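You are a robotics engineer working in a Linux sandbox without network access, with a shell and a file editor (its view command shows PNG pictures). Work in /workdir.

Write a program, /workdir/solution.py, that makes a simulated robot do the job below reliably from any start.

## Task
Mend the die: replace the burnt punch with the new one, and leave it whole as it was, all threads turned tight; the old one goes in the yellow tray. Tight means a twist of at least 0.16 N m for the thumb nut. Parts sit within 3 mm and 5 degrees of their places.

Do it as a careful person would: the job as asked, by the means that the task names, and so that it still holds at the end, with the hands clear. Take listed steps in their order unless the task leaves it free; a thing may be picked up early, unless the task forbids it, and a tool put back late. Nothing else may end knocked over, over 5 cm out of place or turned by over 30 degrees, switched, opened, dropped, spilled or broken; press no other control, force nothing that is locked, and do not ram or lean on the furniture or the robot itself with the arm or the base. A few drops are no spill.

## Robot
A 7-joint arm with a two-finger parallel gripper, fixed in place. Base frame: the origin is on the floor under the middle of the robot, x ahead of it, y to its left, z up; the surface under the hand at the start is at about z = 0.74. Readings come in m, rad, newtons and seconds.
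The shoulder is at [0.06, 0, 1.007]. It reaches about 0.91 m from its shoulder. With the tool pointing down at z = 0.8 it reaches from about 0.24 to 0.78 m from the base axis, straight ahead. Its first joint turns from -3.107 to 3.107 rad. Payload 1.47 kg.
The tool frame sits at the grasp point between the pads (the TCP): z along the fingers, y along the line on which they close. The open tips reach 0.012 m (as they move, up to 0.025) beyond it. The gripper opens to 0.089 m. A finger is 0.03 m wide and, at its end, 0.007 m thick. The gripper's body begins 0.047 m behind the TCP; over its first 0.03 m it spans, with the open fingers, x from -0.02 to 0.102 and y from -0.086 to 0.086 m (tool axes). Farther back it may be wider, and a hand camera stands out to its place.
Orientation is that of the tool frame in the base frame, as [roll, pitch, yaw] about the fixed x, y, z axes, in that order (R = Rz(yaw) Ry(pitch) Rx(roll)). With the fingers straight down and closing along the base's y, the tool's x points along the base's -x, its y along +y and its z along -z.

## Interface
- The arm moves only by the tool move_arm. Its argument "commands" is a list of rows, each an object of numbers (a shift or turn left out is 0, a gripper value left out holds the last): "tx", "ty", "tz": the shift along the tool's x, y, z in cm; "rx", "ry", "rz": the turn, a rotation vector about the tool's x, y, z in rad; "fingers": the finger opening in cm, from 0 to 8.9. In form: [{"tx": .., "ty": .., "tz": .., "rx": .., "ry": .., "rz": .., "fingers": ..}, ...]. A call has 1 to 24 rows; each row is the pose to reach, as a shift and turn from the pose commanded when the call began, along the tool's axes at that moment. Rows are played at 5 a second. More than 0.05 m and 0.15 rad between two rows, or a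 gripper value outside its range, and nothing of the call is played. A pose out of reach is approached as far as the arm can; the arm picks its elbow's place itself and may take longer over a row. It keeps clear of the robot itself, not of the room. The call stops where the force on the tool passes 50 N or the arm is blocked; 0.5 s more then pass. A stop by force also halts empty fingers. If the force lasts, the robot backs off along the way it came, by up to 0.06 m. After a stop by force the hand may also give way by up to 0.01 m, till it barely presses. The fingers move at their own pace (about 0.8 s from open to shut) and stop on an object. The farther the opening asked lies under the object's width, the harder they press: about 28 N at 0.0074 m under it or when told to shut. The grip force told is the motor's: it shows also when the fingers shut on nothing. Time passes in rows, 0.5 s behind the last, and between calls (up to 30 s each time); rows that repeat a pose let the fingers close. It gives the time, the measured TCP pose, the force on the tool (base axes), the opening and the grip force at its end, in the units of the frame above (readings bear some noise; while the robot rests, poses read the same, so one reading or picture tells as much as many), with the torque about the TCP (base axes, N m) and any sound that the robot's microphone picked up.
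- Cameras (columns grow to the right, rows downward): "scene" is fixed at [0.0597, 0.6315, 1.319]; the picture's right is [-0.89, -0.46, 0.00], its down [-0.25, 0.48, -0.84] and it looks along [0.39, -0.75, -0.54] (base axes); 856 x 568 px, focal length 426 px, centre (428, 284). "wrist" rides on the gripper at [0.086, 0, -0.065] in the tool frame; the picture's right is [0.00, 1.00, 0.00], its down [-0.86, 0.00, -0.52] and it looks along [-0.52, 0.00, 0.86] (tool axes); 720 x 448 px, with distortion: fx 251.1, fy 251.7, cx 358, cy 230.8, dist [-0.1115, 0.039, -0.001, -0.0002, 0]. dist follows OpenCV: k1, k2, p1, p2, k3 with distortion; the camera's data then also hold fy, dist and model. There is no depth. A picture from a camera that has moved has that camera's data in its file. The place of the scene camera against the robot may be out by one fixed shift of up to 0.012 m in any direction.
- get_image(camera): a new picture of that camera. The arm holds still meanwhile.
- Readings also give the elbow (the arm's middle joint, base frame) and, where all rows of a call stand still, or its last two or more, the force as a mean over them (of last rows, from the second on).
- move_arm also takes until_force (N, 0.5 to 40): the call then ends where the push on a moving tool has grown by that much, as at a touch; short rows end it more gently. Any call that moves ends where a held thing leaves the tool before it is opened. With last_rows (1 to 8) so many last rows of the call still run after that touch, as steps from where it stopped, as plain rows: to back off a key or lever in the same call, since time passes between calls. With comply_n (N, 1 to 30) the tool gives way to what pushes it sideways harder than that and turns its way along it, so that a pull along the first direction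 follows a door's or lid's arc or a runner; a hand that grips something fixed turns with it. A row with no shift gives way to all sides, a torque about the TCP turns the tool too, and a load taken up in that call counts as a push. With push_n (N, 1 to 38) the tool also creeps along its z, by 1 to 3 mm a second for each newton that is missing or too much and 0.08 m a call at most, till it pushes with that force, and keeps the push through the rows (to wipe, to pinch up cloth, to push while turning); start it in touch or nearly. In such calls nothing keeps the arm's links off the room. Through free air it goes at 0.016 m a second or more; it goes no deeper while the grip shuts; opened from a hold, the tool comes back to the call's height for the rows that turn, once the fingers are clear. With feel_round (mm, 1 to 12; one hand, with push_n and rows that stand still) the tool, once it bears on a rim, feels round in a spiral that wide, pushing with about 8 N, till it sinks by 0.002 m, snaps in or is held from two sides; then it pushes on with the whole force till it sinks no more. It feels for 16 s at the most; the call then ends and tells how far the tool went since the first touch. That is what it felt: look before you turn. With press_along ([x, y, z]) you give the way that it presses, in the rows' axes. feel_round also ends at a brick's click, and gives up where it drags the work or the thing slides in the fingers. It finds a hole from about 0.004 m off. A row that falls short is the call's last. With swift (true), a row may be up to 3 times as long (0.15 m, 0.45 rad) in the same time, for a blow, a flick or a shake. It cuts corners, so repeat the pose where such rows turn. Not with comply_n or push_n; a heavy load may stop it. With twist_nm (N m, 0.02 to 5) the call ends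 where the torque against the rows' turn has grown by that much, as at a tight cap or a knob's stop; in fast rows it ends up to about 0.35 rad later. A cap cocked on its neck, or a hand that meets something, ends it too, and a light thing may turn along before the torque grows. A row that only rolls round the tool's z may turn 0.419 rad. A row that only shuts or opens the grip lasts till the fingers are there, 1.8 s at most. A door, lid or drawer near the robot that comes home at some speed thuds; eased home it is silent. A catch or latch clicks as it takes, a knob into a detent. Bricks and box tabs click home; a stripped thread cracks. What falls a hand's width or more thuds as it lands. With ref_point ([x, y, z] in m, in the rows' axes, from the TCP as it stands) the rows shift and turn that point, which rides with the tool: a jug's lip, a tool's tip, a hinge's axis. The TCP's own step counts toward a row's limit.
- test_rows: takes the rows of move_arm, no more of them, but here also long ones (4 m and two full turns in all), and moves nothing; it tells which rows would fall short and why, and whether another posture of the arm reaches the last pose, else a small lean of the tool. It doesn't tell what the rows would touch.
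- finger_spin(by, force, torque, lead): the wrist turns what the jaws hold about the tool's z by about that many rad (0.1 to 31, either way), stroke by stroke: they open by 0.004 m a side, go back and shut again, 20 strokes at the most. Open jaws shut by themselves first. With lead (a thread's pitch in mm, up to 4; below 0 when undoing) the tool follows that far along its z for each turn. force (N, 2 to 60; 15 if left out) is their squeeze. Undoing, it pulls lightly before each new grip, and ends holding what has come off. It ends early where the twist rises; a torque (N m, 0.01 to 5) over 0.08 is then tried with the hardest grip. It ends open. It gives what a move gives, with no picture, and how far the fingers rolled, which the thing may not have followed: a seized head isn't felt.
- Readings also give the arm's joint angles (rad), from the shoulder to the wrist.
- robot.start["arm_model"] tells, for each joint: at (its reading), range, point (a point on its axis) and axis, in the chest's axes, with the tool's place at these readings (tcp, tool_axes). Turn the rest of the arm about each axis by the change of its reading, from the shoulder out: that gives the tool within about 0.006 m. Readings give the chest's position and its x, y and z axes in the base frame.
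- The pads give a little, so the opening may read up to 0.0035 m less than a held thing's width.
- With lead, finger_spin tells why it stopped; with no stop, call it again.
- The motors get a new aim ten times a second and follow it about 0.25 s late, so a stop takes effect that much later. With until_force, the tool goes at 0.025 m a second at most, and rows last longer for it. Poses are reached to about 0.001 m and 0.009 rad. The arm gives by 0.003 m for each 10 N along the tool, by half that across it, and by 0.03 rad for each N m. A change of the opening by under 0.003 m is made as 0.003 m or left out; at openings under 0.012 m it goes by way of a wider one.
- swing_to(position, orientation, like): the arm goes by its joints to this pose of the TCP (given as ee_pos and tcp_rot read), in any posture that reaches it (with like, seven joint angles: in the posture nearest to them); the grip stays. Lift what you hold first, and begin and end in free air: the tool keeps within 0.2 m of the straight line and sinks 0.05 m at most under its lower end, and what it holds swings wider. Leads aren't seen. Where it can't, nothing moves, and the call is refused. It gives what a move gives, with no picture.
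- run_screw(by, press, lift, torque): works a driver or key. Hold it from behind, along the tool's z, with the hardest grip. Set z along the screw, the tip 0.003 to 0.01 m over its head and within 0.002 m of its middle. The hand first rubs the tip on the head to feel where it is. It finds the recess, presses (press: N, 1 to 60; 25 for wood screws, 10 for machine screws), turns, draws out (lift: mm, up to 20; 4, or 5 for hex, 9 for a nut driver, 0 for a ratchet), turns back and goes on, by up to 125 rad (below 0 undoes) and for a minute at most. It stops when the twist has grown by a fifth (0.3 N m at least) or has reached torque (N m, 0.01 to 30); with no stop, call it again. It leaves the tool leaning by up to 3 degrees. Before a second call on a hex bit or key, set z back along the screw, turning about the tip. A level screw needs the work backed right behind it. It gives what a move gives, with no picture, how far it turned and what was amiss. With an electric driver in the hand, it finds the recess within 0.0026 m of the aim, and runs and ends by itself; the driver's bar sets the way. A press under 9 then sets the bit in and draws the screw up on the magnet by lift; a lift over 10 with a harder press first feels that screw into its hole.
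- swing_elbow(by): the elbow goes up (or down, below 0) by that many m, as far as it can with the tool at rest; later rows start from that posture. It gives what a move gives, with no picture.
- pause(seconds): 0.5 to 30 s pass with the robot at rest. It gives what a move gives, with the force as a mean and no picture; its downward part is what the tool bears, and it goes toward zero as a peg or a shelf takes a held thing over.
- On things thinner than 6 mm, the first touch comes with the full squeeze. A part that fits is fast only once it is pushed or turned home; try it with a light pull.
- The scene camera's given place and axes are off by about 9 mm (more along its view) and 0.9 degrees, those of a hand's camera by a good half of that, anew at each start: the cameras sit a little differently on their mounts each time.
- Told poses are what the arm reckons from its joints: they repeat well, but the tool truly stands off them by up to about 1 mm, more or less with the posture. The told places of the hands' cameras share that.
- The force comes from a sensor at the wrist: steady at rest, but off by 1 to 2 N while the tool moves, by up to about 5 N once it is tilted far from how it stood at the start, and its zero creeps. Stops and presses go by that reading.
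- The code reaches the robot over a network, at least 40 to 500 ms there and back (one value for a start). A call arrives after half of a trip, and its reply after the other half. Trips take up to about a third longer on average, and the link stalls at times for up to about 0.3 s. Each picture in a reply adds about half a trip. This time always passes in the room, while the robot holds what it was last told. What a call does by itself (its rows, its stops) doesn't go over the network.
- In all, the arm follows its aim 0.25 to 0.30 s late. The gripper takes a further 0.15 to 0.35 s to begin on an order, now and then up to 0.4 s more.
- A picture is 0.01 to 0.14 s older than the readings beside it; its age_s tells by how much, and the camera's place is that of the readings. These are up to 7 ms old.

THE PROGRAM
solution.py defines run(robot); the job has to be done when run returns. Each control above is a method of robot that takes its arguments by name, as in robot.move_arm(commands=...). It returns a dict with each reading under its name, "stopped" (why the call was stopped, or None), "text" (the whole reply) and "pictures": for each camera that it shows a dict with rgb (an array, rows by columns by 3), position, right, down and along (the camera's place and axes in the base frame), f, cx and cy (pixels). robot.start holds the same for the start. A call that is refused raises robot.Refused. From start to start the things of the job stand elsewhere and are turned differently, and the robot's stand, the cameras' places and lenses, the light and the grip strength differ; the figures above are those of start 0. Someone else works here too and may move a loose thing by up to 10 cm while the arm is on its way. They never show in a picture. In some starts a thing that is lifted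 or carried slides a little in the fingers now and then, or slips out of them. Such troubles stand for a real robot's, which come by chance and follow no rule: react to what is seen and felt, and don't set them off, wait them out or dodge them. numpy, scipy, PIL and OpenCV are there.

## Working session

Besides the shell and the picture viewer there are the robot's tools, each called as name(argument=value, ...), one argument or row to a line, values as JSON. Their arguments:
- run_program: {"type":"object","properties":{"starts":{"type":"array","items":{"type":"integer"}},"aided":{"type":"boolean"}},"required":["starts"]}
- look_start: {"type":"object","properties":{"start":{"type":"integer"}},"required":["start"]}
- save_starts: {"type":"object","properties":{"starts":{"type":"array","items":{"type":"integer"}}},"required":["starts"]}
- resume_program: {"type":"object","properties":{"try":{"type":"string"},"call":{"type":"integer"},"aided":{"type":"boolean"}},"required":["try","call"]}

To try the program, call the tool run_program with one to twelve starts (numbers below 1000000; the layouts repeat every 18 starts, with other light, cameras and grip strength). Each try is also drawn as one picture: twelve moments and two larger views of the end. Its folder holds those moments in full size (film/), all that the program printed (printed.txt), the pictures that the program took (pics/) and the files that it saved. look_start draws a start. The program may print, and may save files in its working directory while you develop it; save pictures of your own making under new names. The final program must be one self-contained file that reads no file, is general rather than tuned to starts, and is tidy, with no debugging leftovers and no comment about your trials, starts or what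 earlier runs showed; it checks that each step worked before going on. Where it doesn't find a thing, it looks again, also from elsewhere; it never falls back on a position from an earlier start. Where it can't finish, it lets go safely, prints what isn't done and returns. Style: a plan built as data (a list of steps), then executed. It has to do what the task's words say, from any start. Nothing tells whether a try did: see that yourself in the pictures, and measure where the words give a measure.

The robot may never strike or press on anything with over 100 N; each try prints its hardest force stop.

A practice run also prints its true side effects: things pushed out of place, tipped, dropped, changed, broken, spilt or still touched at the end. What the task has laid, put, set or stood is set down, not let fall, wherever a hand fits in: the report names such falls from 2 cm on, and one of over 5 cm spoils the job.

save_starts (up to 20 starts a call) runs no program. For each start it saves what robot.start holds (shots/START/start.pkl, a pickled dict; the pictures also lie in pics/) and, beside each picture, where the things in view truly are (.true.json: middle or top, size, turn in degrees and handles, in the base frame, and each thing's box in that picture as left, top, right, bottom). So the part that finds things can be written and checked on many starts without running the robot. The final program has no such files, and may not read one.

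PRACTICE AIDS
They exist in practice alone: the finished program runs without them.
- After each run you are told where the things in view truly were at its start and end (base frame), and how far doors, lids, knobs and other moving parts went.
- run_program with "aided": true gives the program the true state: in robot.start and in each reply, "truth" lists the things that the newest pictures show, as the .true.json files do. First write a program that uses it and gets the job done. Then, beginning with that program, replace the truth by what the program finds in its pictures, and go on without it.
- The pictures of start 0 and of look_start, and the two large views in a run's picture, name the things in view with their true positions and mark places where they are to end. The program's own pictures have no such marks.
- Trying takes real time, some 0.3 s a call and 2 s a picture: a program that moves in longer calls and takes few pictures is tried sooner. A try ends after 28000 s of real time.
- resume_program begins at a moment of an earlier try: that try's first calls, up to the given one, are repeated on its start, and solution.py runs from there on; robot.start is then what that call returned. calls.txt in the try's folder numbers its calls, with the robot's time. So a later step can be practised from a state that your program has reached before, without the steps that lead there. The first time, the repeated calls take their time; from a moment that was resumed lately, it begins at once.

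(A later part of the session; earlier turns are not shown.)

```bash
cd /workdir/dev; grep -B3 -A14 "STOP" ../runs/017_start5/notes.txt | head -22 | cut -c1-230; echo; grep -B3 -A14 -m1 "STOP" ../runs/017_start29/notes.txt | cut -c1-230; grep -h "TRUE off" ../runs/017*/notes.txt | sed 's/.*TRUE off//' | tr -d '[]' | awk '{if ($1*$1+$2*$2+$3*$3>2.5 || $5>0) print}' | head -20
```

```text
[ 342 #152]    free_place top plate -> None {'right thumb nut': [0.17, 0.24], 'left thumb nut': [0.17, 0.16], 'top plate': [0.0, 0.23]}
[ 342 #152]    best_hold <top plate [ 0.6013 -0.4031  0.8685]/[ 0.  0. 45.] 0.00> -> [ 0.6013 -0.4031  0.893 ]/[180.   0.  45.] 
[ 355 #158]    sight_hold -> [0.0004 0.0001 0.025 ]/[180.   0.  -0.]  TRUE off [-0.2 -0.2  1.5] tilt 0
[ 358 #159] STOP stopped in row 8: the held thing left the tool; the commanded pose is now the measured one [0.6011, -0.4035, 0.9294]
[ 358 #159] PRINT take off the top plate: the top plate slipped out of the fingers
[ 363 #162]    sight top plate -> [<top plate [ 0.6011 -0.4029  0.8681]/[ 0.   0.  45.2] 1.98>, <top plate [ 0.6011 -0.4029  0.8681]/[ 0.   0.  45.2] 1.98>, <top plate [ 0.5919 -0.4062  0.882 ]/[26.4  0.1 45.3] 1.50>] 
[ 369 #164]    sight top plate -> [<top plate [ 0.6009 -0.4028  0.868 ]/[ 0.  -0.  45.2] 2.00>, <top plate [ 0.6009 -0.4028  0.8681]/[ 0.1  0.  45.2] 2.00>, <top plate [ 0.6009 -0.4027  0.868 ]/[ 0.3  0.  45.2] 2.00>] 
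[ 369 #164]    find top plate -> <top plate [ 0.6009 -0.4028  0.868 ]/[ 0.  -0.  45.2] 2.00> 
[ 369 #164]    best_hold <top plate [ 0.6009 -0.4028  0.868 ]/[ 0.  -0.  45.2] 2.00> -> [ 0.6009 -0.4028  0.8925]/[-180.    -0.    45.2] 
[ 385 #171]    sight_hold -> [0.     0.0002 0.0248]/[-179.9    0.4    0. ]  TRUE off [-0.3  0.4  1.2] tilt 0
[ 395 #176]    sight_hold -> [0.0001 0.0002 0.0247]/[-179.9    0.2    0. ]  TRUE off [-0.6 -0.9  1. ] tilt 0
[ 395 #176]    has_slid -> False [-0.     -0.0001  0.0245]/[-179.9    0.     0. ]
[ 395 #176]    bring -> [ 0.4388 -0.2405  0.766 ]/[179.9   0.   45. ] 
[ 401 #179]    release -> None z 0.7653
[ 403 #180] == take off the backing bar
[ 409 #183]    free_place backing bar -> None {'right thumb nut': [0.17, 0.24], 'left thumb nut': [0.17, 0.16], 'top plate': [0.0, 0.23], 'backing bar': [0.0, 0.14]}
[ 409 #183]    best_hold <backing bar [ 0.6013 -0.4031  0.8585]/[ 0.  0. 45.] 0.00> -> [ 0.6013 -0.4031  0.885 ]/[180.   0.  45.] 
[ 421 #189]    sight_hold -> None  TRUE off [-0.7 -0.6  1.3] tilt 0

[ 315 #142]    release -> None z 0.9168
[ 325 #146]    nut_is_fast -> False 
[ 325 #147]    sight_hold -> [-0.0043  0.0002  0.0305]/[-180.     0.8    0. ]  TRUE off [-0.8 -0.2  0.5] tilt 0
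[ 327 #148] STOP stopped in row 3: the held thing left the tool; the commanded pose is now the measured one [0.609, 0.3279, 0.9456]
[ 327 #148] PRINT take off the left thumb nut: the left thumb nut slipped out of the fingers
[ 330 #150]    unwind -> None [ 0.24  0.69  0.55  1.   -0.34  1.52 -2.5 ]
[ 336 #153]    sight left thumb nut -> [<left thumb nut [0.6096 0.3283 0.8898]/[0. 0. 0.] 1.96>, <left thumb nut [0.6096 0.3283 0.8899]/[0. 0. 0.] 1.96>, <left thumb nut(side) [0.609  0.3279 0.8811]/[ 0.  0. 88.] 0.80>, <left thum
[ 342 #155]    sight left thumb nut -> [<left thumb nut [0.6096 0.3284 0.8902]/[0. 0. 0.] 2.00>, <left thumb nut [0.6096 0.3284 0.8902]/[0. 0. 0.] 2.00>, <left thumb nut(side) [0.6096 0.3283 0.8811]/[  0.   0. 136.] 0.80>] 
[ 342 #155]    find left thumb nut -> <left thumb nut [0.6096 0.3284 0.8902]/[0. 0. 0.] 2.00> 
[ 342 #155]    best_hold <left thumb nut [0.6096 0.3284 0.8902]/[0. 0. 0.] 2.00> -> [0.6096 0.3284 0.9172]/[180.   0.  30.] 
[ 352 #161]    sight_hold -> [-0.005   0.0001  0.0312]/[-180.    -0.1   -0. ]  TRUE off [-0.3  0.3  1.1] tilt 0
[ 359 #165]    sight_hold -> [-0.0035  0.0001  0.0301]/[-180.     0.8    0. ]  TRUE off [-0.1  0.   0.7] tilt 0
[ 359 #165]    has_slid -> False [-0.0001  0.0001  0.027 ]/[-180.    -0.1   -0. ]
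[ 359 #165]    bring -> [0.4394 0.4102 0.7671]/[180.   -0.1  60.1] 
[ 365 #168]    release -> None z 0.7678
[ 366 #169] == take off the top plate
[ 371 #172]    free_place top plate -> None {'right thumb nut': [0.17, 0.24], 'left thumb nut': [0.17, 0.17], 'top plate': [0.0, 0.23]}
[ 371 #172]    best_hold <top plate [0.6098 0.2403 0.8671]/[ 0.   0.  90.1] 0.00> -> [0.6098 0.2403 0.8916]/[180.    0.   90.1] 
 0.2 0.5 1.5 tilt 0
 -1.  -0.  -0.9 tilt 5
 -0.5  0.2 -1.  tilt 2
 0.3 0.6 1.6 tilt 0
  1.5 -0.3  1.3 tilt 0
 -0.9 -0.9  1.9 tilt 0
  1.1 -0.2  1.7 tilt 0
 0.9 0.1 1.6 tilt 0
  1.5 -0.1  0.8 tilt 1
 0.6 0.1 1.7 tilt 0
 -0.4 -0.7  1.5 tilt 0
 -0.  -0.3  2.3 tilt 1
  0.8 -0.2  1.8 tilt 1
  0.1 -0.4  1.6 tilt 1
 -0.7 -0.6  1.3 tilt 0
```

```bash
cd /workdir/dev; wc -l src/*.py; cat src/1_head.py src/2_geom.py
```

```text
   75 src/1_head.py
  142 src/2_geom.py
  109 src/3_arm.py
  229 src/4_vision.py
  607 src/5_job.py
 1162 total
"""Mend the clinch die: its burnt punch goes into the yellow tray and the new one takes its place.

The job is the list PLAN at the end of this file. Things are found with the hand camera, which is
first calibrated on the die's two thumb nuts. A step that fails is begun again from what is then
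seen. Lengths are in m, angles in rad, forces in N.
"""
from dataclasses import dataclass, replace

import cv2
import numpy as np
from scipy.optimize import least_squares
from scipy.spatial.transform import Rotation


# ---------------------------------------------------------------- the things and the robot

@dataclass(frozen=True)
class Part:
    """A loose thing. Its frame stands at the middle of its foot, x along its length, z up."""
    name: str
    colour: str
    length: float
    width: float
    height: float
    grip: float = 0.0       # height of the TCP over its foot when it is taken
    seat: float = 0.0       # height of its foot over the bench when it is in the die
    along: float = 0.0      # its place along the die
    holes: tuple = ()       # (x, radius) of each hole in the top face
    chamfer: float = 0.0
    shank: float = 0.0      # length of a punch's shank
    sharp: bool = True      # whether its outline shows well enough to be measured

    @property
    def round(self):
        return self.length == self.width


POST = 0.088                # from the die's middle to each guide post with its stud
SOCKET = 0.046              # from the die's middle to each punch
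HEAD = 0.018                # height of a punch's head and of a nut
SHANK_RADIUS = 0.006
POST_HOLES = ((-POST, 0.0085), (POST, 0.0085))
NUT = Part('thumb nut', 'gold', 0.032, 0.032, HEAD, 0.027, 0.142, holes=((0.0, 0.004),), chamfer=0.0009)
RIGHT_NUT = replace(NUT, name='right thumb nut', along=-POST)
LEFT_NUT = replace(NUT, name='left thumb nut', along=POST)
PLATE = Part('top plate', 'blue', 0.216, 0.048, 0.014, 0.0245, 0.127, holes=POST_HOLES)
BAR = Part('backing bar', 'black', 0.216, 0.032, 0.010, 0.0265, 0.117, holes=POST_HOLES)
NEW_PUNCH = Part('new punch', 'gold', 0.022, 0.022, 0.058, 0.068, 0.059, chamfer=0.0004, shank=0.040)
OLD_PUNCH = replace(NEW_PUNCH, name='burnt punch', colour='black', sharp=False)
TRAY = Part('yellow tray', 'yellow', 0.140, 0.100, 0.035)
TRAY_FLOOR = 0.004

PUNCH_PLATE_TOP, STUD_TOP, DIE_TOP = 0.099, 0.1495, 0.160       # over the bench
THREAD_LEAD = 0.00125 / (2 * np.pi)                             # m per rad
TIGHT = 0.28                                                    # N m; 0.16 is asked for
# Where each part is laid aside if there is room, in the die's frame; none is carried over another.
BERTHS = {PLATE: (0, 0.23), BAR: (0, 0.145), RIGHT_NUT: (0.17, 0.24), LEFT_NUT: (0.17, 0.16),
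          NEW_PUNCH: (-0.17, 0.14), OLD_PUNCH: (0.24, 0.14)}

BENCH = 0.74                # roughly; the true height is felt
SHOULDER = np.array([0.06, 0.0, 1.007])
WRIST_BACK, WRIST_ASIDE = 0.2469, 0.076     # the wrist's joint, seen from the TCP
SPAN = 0.640                # shoulder to wrist, with the elbow not quite straight
MAX_ROLL = 2.65             # of the last joint, either way
CAMERA_OUT = 0.086          # along the tool's x
FINGER_TIP, FINGER_HALF = 0.025, 0.015
PAD_DEPTH = 0.018           # from the TCP to where the pads bear on a part
RIGHTING_PITCH = 0.9        # of the hold from which a fallen part can be stood up
ATTEMPTS = 6


class Trouble(Exception):
    """A step has not worked."""


# ---------------------------------------------------------------- poses (4 x 4 matrices)

def moved(x=0.0, y=0.0, z=0.0):
    pose = np.eye(4)
    pose[:3, 3] = x, y, z
    return pose


def turned(x=0.0, y=0.0, z=0.0):
    pose = np.eye(4)
    pose[:3, :3] = cv2.Rodrigues(np.array([x, y, z], float))[0]
    return pose


def rotvec(pose):
    return Rotation.from_matrix(pose[:3, :3]).as_rotvec()


def inverse(pose):
    return np.linalg.inv(pose)


def carry(pose, points):
    """Points of the pose's own frame, in the outer frame."""
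    return np.asarray(points, float) @ pose[:3, :3].T + pose[:3, 3]


def place_of(pose):
    return pose[:3, 3].copy()


def upright(place, yaw=0.0):
    return moved(*place) @ turned(z=yaw)


def pointing_down(place, yaw, pitch=0.0):
    """A tool pose. A positive pitch swings the fingers toward the camera's side."""
    return upright(place, yaw) @ turned(x=np.pi) @ turned(y=pitch)


def leaned(pose, lean):
    """The pose, turned about its own origin by a rotation vector in base axes."""
    result = turned(*lean) @ pose
    result[:3, 3] = pose[:3, 3]
    return result


def at_height(pose, z):
    return moved(z=z - pose[2, 3]) @ pose


def heading(pose):
    return np.arctan2(pose[1, 0], pose[0, 0])


def distance(a, b):
    """Between two poses, seen from above."""
    return np.linalg.norm(a[:2, 3] - b[:2, 3])


def wrap(angle):
    return (angle + np.pi) % (2 * np.pi) - np.pi


def bearing(place):
    """The direction in which a place lies from the shoulder."""
    return np.arctan2(place[1] - SHOULDER[1], place[0] - SHOULDER[0])


def radius(place):
    return np.hypot(place[..., 0] - SHOULDER[0], place[..., 1] - SHOULDER[1])


def yaw_and_lean(tool):
    """Splits a tool pose into a yaw and a lean from straight down."""
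    axis = np.cross([0, 0, -1], tool[:3, 2])
    size = np.linalg.norm(axis)
    lean = axis * np.arctan2(size, -tool[2, 2]) / max(size, 1e-9)
    return heading(leaned(tool, -lean)), lean


def roll_of(tool):
    """The angle of the last joint at a tool pose."""
    return wrap(bearing(tool[:3, 3]) - yaw_and_lean(tool)[0])


def span(tool):
    """How far the arm has to stretch for a tool pose."""
    axis = tool[:3, 2]
    wrist = tool[:3, 3] - WRIST_BACK * axis - SHOULDER
    along = wrist @ axis
    return np.hypot(along, np.linalg.norm(wrist - along * axis) - WRIST_ASIDE)


def within_reach(tool):
    """The tool pose, leaning outward as far as the arm needs it."""
    way = bearing(tool[:3, 3])
    for _ in range(200):
        if span(tool) <= SPAN:
            return tool
        tool = leaned(tool, 0.004 * np.array([np.sin(way), -np.cos(way), 0]))
    raise Trouble('a place is out of reach')


def finger_tip(opening):
    """How far the tips stand out beyond the TCP; the fingers swing on links."""
    return np.sqrt(0.055 ** 2 - (opening / 2 - 0.009) ** 2) - 0.030


def grasp(part, yaw, pitch=0.0):
    """The tool's pose on a part, in the part's frame; a pitch does not bring the tips lower."""
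    tool = pointing_down((0, 0, part.grip - PAD_DEPTH), yaw, pitch) @ moved(z=-PAD_DEPTH)
    tips = tool[2, 3] - FINGER_TIP * np.cos(pitch) - FINGER_HALF * abs(np.sin(pitch))
    return moved(z=max(0.0, part.grip - FINGER_TIP - 0.001 - tips)) @ tool


def on_its_side(part):
    """The shape of a round part that has fallen over, and the part's own frame in that shape's."""
    shape = replace(part, length=HEAD, height=part.width / 2, grip=FINGER_TIP + 0.0015, holes=(), sharp=False)
    foot = SHANK_RADIUS if part.shank else part.width / 2
    slope = np.arctan2(part.width / 2 - foot, part.shank)
    return shape, moved(x=HEAD / 2 - part.height, z=foot) @ turned(y=np.pi / 2 - slope)


def spun(pose, count):
    """The pose in so many turns about its own z."""
    return [pose @ turned(z=2 * np.pi * k / count) for k in range(count)]


def hand_points(opening):
    """Points on the outside of the hand, in the tool's frame, and the gap that each should keep."""
    half = 0.06 + 0.3 * opening
    points = [(x, y, -0.047) for x in np.linspace(-0.02, 0.102, 9) for y in np.linspace(-half, half, 11)]
    points += [(0.11, y, -0.075) for y in (-0.04, 0, 0.04)]
    points += [(0.045 * np.cos(a), 0.06 * np.sin(a), z) for a in np.arange(12) * np.pi / 6 for z in (-0.077, -0.12, -0.17)]
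    for z, thickness in ((finger_tip(opening), 0.008), (0.0, 0.014), (-0.015, 0.025), (-0.03, 0.04)):
        points += [(x, side * (opening / 2 + y), z)
                   for x in (-FINGER_HALF, 0, FINGER_HALF) for side in (-1, 1) for y in (0, thickness)]
    points = np.array(points)
    return points, np.interp(-points[:, 2], (-0.02, 0.047), (0.0, 0.014))
```

```bash
cd /workdir/dev; cat src/3_arm.py src/4_vision.py
```

```text
# ---------------------------------------------------------------- the arm

class Arm:
    """Moves the tool to poses of the base frame; `aim` is the pose that was last commanded."""

    def __init__(self, robot):
        self.robot = robot
        self.held = None
        self.read(robot.start)
        self.aim = self.pose

    def read(self, reply):
        self.pose = moved(*reply['ee_pos'])
        self.pose[:3, :3] = Rotation.from_euler('xyz', reply['tcp_rot']).as_matrix()
        self.opening = reply['opening']
        self.joints = reply['joint angles']
        self.force = np.array(reply['ft_force'])
        self.twist = np.dot(reply['wrist_torque'], -self.pose[:3, 2])

    def play(self, steps, fingers=None, **options):
        """Plays rows of (shift, turn) in tool axes. Tells whether the call was stopped."""
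        rows = [dict(zip(('tx', 'ty', 'tz', 'rx', 'ry', 'rz'), map(float, [*(100 * shift), *turn])))
                for shift, turn in steps]
        if fingers is not None:
            rows = [dict(row, fingers=100 * fingers) for row in rows]
        reply = self.robot.move_arm(commands=rows, **options)
        self.read(reply)
        return bool(reply['stopped'])

    def has_lost_hold(self):
        return self.held is not None and self.opening < self.held.width - 0.006

    def follow(self, poses, fingers=None, **options):
        """Goes through the poses, one to a row. Tells whether it was stopped on the way."""
        for first in range(0, len(poses), 20):
            stretch, start = poses[first:first + 20], self.aim
            steps = [inverse(start) @ pose for pose in stretch]
            stopped = self.play([(step[:3, 3], rotvec(step)) for step in steps], fingers, **options)
            stopped = stopped or np.linalg.norm(place_of(self.pose) - place_of(stretch[-1])) > 0.01
            self.aim = self.stopping_place(start, stretch[-1]) if stopped else stretch[-1]
            if self.has_lost_hold():
                raise Trouble(f'the {self.held.name} slipped out of the fingers')
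            if stopped:
                return True
        return False

    def stopping_place(self, start, end):
        """What stays commanded after a stop: on a straight line, the point that the tool reached."""
        way = place_of(end) - place_of(start)
        share = way @ (place_of(self.pose) - place_of(start)) / max(way @ way, 1e-12)
        pose = moved(*(share * way)) @ start
        off = inverse(pose) @ self.pose
        straight = np.linalg.norm(off[:3, 3]) < 0.003 and np.linalg.norm(rotvec(off)) < 0.02
        return pose if straight else self.pose

    def route(self, goal, step):
        """Poses from the aim to the goal, eased at both ends, turning the way the last joint can."""
        (yaw, lean), (_, last_lean) = yaw_and_lean(self.aim), yaw_and_lean(goal)
        here, there = place_of(self.aim), place_of(goal)
        roll = self.joints[6] + wrap(roll_of(self.aim) - self.joints[6])
        turn = bearing(there) - bearing(here) - (roll_of(goal) - roll)
        count = 2 + int(max(np.linalg.norm(there - here) / step, abs(turn) / 0.13))
        while True:
            speed = np.minimum(np.minimum(np.arange(1, count + 1), np.arange(count, 0, -1)), 3)
            poses = [within_reach(leaned(pointing_down(here + t * (there - here), yaw + t * turn),
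                                         lean + t * (last_lean - lean)))
                     for t in np.cumsum(speed) / speed.sum()]
            steps = [inverse(a) @ b for a, b in zip([self.aim] + poses, poses)]
            if all(np.linalg.norm(s[:3, 3]) <= step and np.linalg.norm(rotvec(s)) <= 0.13 for s in steps):
                return poses
            count += 1 + count // 10

    def go(self, goal, fingers=None, step=0.045):
        """A move through free air. The reading at its end corrects the reckoning of the aim."""
        poses = self.route(goal, step)
        if self.follow(poses + poses[-1:], fingers):
            raise Trouble('the arm was stopped on its way')
        off = inverse(self.aim) @ self.pose
        self.aim = self.aim @ moved(*(0.5 * off[:3, 3])) @ turned(*(0.2 * rotvec(off)))

    def creep(self, z, force, step=0.002):
        """Straight up or down to a height. Tells whether it met a resistance of `force` before."""
        heights = np.linspace(self.aim[2, 3], z, 2 + int(abs(z - self.aim[2, 3]) / step))[1:]
        return self.follow([at_height(self.aim, height) for height in heights], until_force=force)

    def roll(self, angle, place, rate=0.41, **options):
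        """Rolls about the tool's z (clockwise from above) while the TCP goes to a place close by."""
        shift = carry(inverse(self.aim), place)
        count = 1 + int(abs(angle) / rate)
        stopped = self.play([(t * shift, (0, 0, t * angle)) for t in np.arange(1, count + 1) / count],
                            **options)
        self.aim = self.pose if stopped else self.aim @ moved(*shift) @ turned(z=angle)
        return stopped

    def fingers(self, opening):
        self.play([(np.zeros(3), np.zeros(3))] * 2, opening)

    def unwind(self):
        """Brings the elbow back over the middle; it drifts sideways as the tool goes about."""
        like = [bearing(place_of(self.aim)), 0.3, 0.0, 1.7, 0.0, 1.2, roll_of(self.aim)]
        try:
            self.read(self.robot.swing_to(
                position=place_of(self.aim).tolist(), like=[float(angle) for angle in like],
                orientation=Rotation.from_matrix(self.aim[:3, :3]).as_euler('xyz').tolist()))
        except self.robot.Refused:
            return
        self.aim = self.pose


# ---------------------------------------------------------------- the hand camera

def ramp(value, low, high):
    return np.clip((value - low) / (high - low), 0, 1).astype(np.float32)


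def told_camera(picture):
    pose = moved(*picture['position'])
    axes = np.column_stack([picture['right'], picture['down'], picture['along']])
    pose[:3, :3] = Rotation.from_matrix(axes).as_matrix()
    return pose


def grid(middle, reach, cell):
    """The (x, y) of the cells of a square map round a place."""
    steps = cell * np.arange(-int(reach / cell), int(reach / cell) + 1)
    return np.stack(np.meshgrid(middle[0] + steps, middle[1] + steps), -1)


class View:
    """A picture, with the camera's pose, the tool's pose and maps of its colours."""

    def __init__(self, picture, told_mount, mount, opening):
        self.tool = told_camera(picture) @ inverse(told_mount)
        self.mount, self.opening = mount, opening
        self.focal = np.array([picture['f'], picture.get('fy', picture['f'])])
        self.centre = np.array([picture['cx'], picture['cy']])
        self.dist = picture.get('dist', np.zeros(5))
        rgb = np.asarray(picture['rgb'], np.float32)
        r, g, b = cv2.split(cv2.GaussianBlur(rgb, (0, 0), 0.7))
        self.brightness = (r + g + b) / 3
        # Images in which a part of that colour is brighter than what lies round it.
        self.contrast = {'gold': np.minimum(r - b, 3 * b), 'yellow': r - b, 'blue': b - r, 'black': 2 * (r - g)}
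        r, g, b = cv2.split(cv2.GaussianBlur(rgb, (0, 0), 1.0) + 3)
        # How surely each pixel has that colour.
        yellow = ramp((r - b) / r, 0.36, 0.5) * ramp(r - b, 12, 20)
        self.colour = {
            'yellow': yellow,
            'gold': yellow * ramp((r - b) / r, 0.92, 0.85),
            'blue': ramp((b - np.maximum(r, g)) / b, 0.15, 0.3),
            'green': ramp((g - np.maximum(r, b)) / g, 0.0, 0.06) * ramp(g - r, 55, 45),
            'black': (ramp((g - r) / g, 0.07, 0.01) * ramp(g, 125, 100)
                      * ramp(np.abs(r - b) / np.maximum(r, b), 0.48, 0.34))}

    @property
    def camera(self):
        return self.tool @ self.mount

    def project(self, points):
        local = carry(inverse(self.camera), points)
        x, y = np.moveaxis(local[..., :2] / np.maximum(local[..., 2:], 1e-3), -1, 0)
        k1, k2, p1, p2, k3 = self.dist
        rr = np.minimum(x * x + y * y, 9)
        radial = 1 + rr * (k1 + rr * (k2 + rr * k3))
        bent = np.stack([x * radial + 2 * p1 * x * y + p2 * (rr + 2 * x * x),
                         y * radial + 2 * p2 * x * y + p1 * (rr + 2 * y * y)], -1)
        return bent * self.focal + self.centre

    def shows(self, points):
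        """Which points are in the picture and not hidden by the hand."""
        pixels = self.project(points)
        free = np.all((pixels > 3) & (pixels < np.array(self.brightness.shape[::-1]) - 4), -1)
        eye = place_of(self.mount)
        ray = carry(inverse(self.tool), points) - eye
        free &= ray[..., 0] > -2.2 * ray[..., 2]
        for x in (-FINGER_HALF, 0, FINGER_HALF):
            share = (x - eye[0]) / np.minimum(ray[..., 0], -1e-6)
            aside = np.abs(eye[1] + share * ray[..., 1]) - self.opening / 2
            back = finger_tip(self.opening) + 0.001 - (eye[2] + share * ray[..., 2])
            free &= ~((share < 1) & (back > 0) & (aside > -0.001) & (aside < 0.012 + 0.3 * back))
        return free

    @staticmethod
    def pick(image, pixels):
        pixels = np.clip(pixels, -9, 9999).astype(np.float32)
        return cv2.remap(image, pixels[..., 0], pixels[..., 1], cv2.INTER_LINEAR)

    def map(self, image, cells, z):
        """The image as it falls on map cells at a height; 0 where they can't be seen."""
        points = np.dstack([cells, np.full(cells.shape[:2], z)])
        return self.pick(image, self.project(points)) * self.shows(points)


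def footprint(shape, yaw, cell):
    """A small map of the distance from the shape's outline, negative inside."""
    tail = 0.0 if shape.round else shape.shank
    x, y = np.moveaxis(grid((0, 0), np.hypot(shape.length, shape.width) / 2 + tail + 0.015, cell), -1, 0)
    if shape.round:
        return np.hypot(x, y) - shape.width / 2
    along, across = x * np.cos(yaw) + y * np.sin(yaw), y * np.cos(yaw) - x * np.sin(yaw)
    gap = np.maximum(np.abs(along) - shape.length / 2, np.abs(across) - shape.width / 2)
    if tail:
        gap = np.minimum(gap, np.maximum(np.abs(along + (tail + shape.length / 2) / 2) - (tail + shape.length / 2) / 2,
                                         np.abs(across) - SHANK_RADIUS))
    return gap


def spot(view, shape, foot, middle, reach, least):
    """Poses near a place where the view has a patch of the shape's colour and outline, with their
    scores, best first."""
    cell = max(0.0015 if shape.length < 0.1 else 0.003, reach / (200 if shape.round else 100))
    cells = grid(middle, reach + shape.length / 2 + shape.shank + 0.015, cell)
    colour = view.map(view.colour[shape.colour], cells, foot + shape.height)
    yaws = [0.0] if shape.round else np.arange(90 if shape.shank else 45) * np.pi / 45
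    scores = []
    for yaw in yaws:
        gap = footprint(shape, yaw, cell)
        inside, around = gap < -0.002, (gap > 0.002) & (gap < 0.012)
        kernel = (inside / inside.sum() - around / around.sum()).astype(np.float32)
        scores.append(cv2.filter2D(colour, -1, kernel, borderType=cv2.BORDER_CONSTANT))
    score, best_yaw = np.max(scores, 0), np.argmax(scores, 0)
    score[np.linalg.norm(cells - middle[:2], axis=-1) > reach] = 0
    found = []
    while score.max() > least and len(found) < 10:
        peak = np.unravel_index(score.argmax(), score.shape)
        found.append((upright((*cells[peak], foot), yaws[best_yaw[peak]]), score[peak]))
        score[np.linalg.norm(cells - cells[peak], axis=-1) < 0.7 * (shape.length + shape.shank)] = 0
    return found


def ring(x, z, size, count):
    """Points of a level circle and their outward directions."""
    angles = np.arange(count) * 2 * np.pi / count
    outward = np.column_stack([np.cos(angles), np.sin(angles), np.zeros(count)])
    return np.array([x, 0, z]) + size * outward, outward


def outline(part, eye):
    """The edges that a camera at `eye` (in the part's frame) sees sharply: points and directions."""
    if part.round:
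        points, outward = ring(0, part.height, part.width / 2 - part.chamfer, 48)
        sight = (eye - points) / np.linalg.norm(eye - points, axis=1, keepdims=True)
        sharp = np.sum(sight * outward, 1) < 0.25      # the chamfer glints on the near side
        edges = [(points[sharp], outward[sharp])]
    else:
        edges = []
        for side in (-1, 1):
            edges.append(([(x, side * part.width / 2, part.height)
                           for x in np.linspace(-0.47, 0.47, 30) * part.length], [(0, side, 0)] * 30))
            edges.append(([(side * part.length / 2, y, part.height)
                           for y in np.linspace(-0.4, 0.4, 12) * part.width], [(side, 0, 0)] * 12))
    for x, size in part.holes:
        points, outward = ring(x, part.height, size, 32 if part.round else 16)
        edges.append((points, -outward))
    return np.vstack([edge[0] for edge in edges]), np.vstack([edge[1] for edge in edges])


def find_edges(view, image, points, outward, reach):
    """Where the image falls off most steeply near each point: pixel, direction, scale, clearness."""
    pixels = view.project(points)
    along = view.project(points + 1e-4 * np.cross([0, 0, 1], outward)) - pixels
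    across = (view.project(points + 1e-4 * outward) - pixels) / 1e-4
    normal = along[:, ::-1] * [1, -1] / np.linalg.norm(along, axis=1, keepdims=True)
    scale = np.sum(normal * across, 1)
    normal, scale = normal * np.sign(scale)[:, None], np.abs(scale)
    window = np.maximum(reach * scale, 2.0)
    steps = np.arange(-int(window.max()) - 2, int(window.max()) + 2.1, 0.5)
    profile = view.pick(image, pixels[:, None] + steps[:, None] * normal[:, None])
    fall, steps = profile[:, :-4] - profile[:, 4:], steps[2:-2]
    best = np.argmax(np.where(np.abs(steps) <= window[:, None], fall, -np.inf)[:, 1:-1], 1) + 1
    before, peak, after = (fall[np.arange(len(best)), best + k] for k in (-1, 0, 1))
    offset = steps[best] + 0.5 * np.clip(0.5 * (after - before) / np.maximum(2 * peak - before - after, 1e-6), -1, 1)
    return pixels + offset[:, None] * normal, normal, scale, peak > 6


def fit(view, part, guess, free, reach=0.004):
    """Lays the part's outline on the picture's edges. `free` names what may change: x, y, z, pitch
    and yaw in the part's own frame. Gives the pose and the share of the outline that was met."""
    axes = [('x', 'y', 'z', 'roll', 'pitch', 'yaw').index(name) for name in free.split()]
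    top = moved(z=part.height)

    def pose_for(values):
        change = np.zeros(6)
        change[axes] = values
        return guess @ top @ moved(*(change[:3] / 1000)) @ turned(*(change[3:] / 100)) @ inverse(top)

    values = np.zeros(len(axes))
    for window in (reach, reach / 2, reach / 4, reach / 4):
        pose = pose_for(values)
        points, outward = outline(part, carry(inverse(pose), place_of(view.camera)))
        shown = view.shows(carry(pose, points))
        if shown.sum() < 12:
            return guess, 0.0
        points, outward = points[shown], outward[shown]
        edge, normal, scale, clear = find_edges(view, view.contrast[part.colour], carry(pose, points),
                                                outward @ pose[:3, :3].T, window)

        def misses(values):
            return np.sum((view.project(carry(pose_for(values), points)) - edge) * normal, 1)

        values = least_squares(lambda v: np.append(misses(v) * clear, 0.02 * v), values,
                               loss='cauchy', f_scale=max(0.5, 0.3 * window * np.median(scale))).x
    met = clear & (np.abs(misses(values)) < np.maximum(0.8, 0.0006 * scale))
    return pose_for(values), met.mean()


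class Floor:
    """A map of the bench from one view: how far each cell is from anything that is not bare bench."""
    CELL = 0.003

    def __init__(self, view, middle, reach, z):
        self.cells = grid(middle, reach, self.CELL)
        green = cv2.blur(view.map(view.colour['green'], self.cells, z), (3, 3))
        self.bare = np.pad(green[1:-1, 1:-1] > 0.4, 1)

    def claim(self, pose, length, width, bare=False):
        local = carry(inverse(pose), np.dstack([self.cells, np.zeros(self.bare.shape)]))
        self.bare[(np.abs(local[..., 0]) < length / 2) & (np.abs(local[..., 1]) < width / 2)] = bare

    def room(self):
        """A function that gives the free room round points."""
        free = self.CELL * cv2.distanceTransform(self.bare.astype(np.uint8), cv2.DIST_L2, 5)

        def room_at(points):
            index = np.rint((points[..., :2] - self.cells[0, 0]) / self.CELL).astype(int)
            index = np.clip(index, 0, len(free) - 1)
            return free[index[..., 1], index[..., 0]]
        return room_at


@dataclass
class Sighting:
    """A part as it was seen: the shape of its posture, that shape's pose, and how sure this is."""
    shape: Part
    pose: np.ndarray
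    view: View = None
    score: float = 0.0
```

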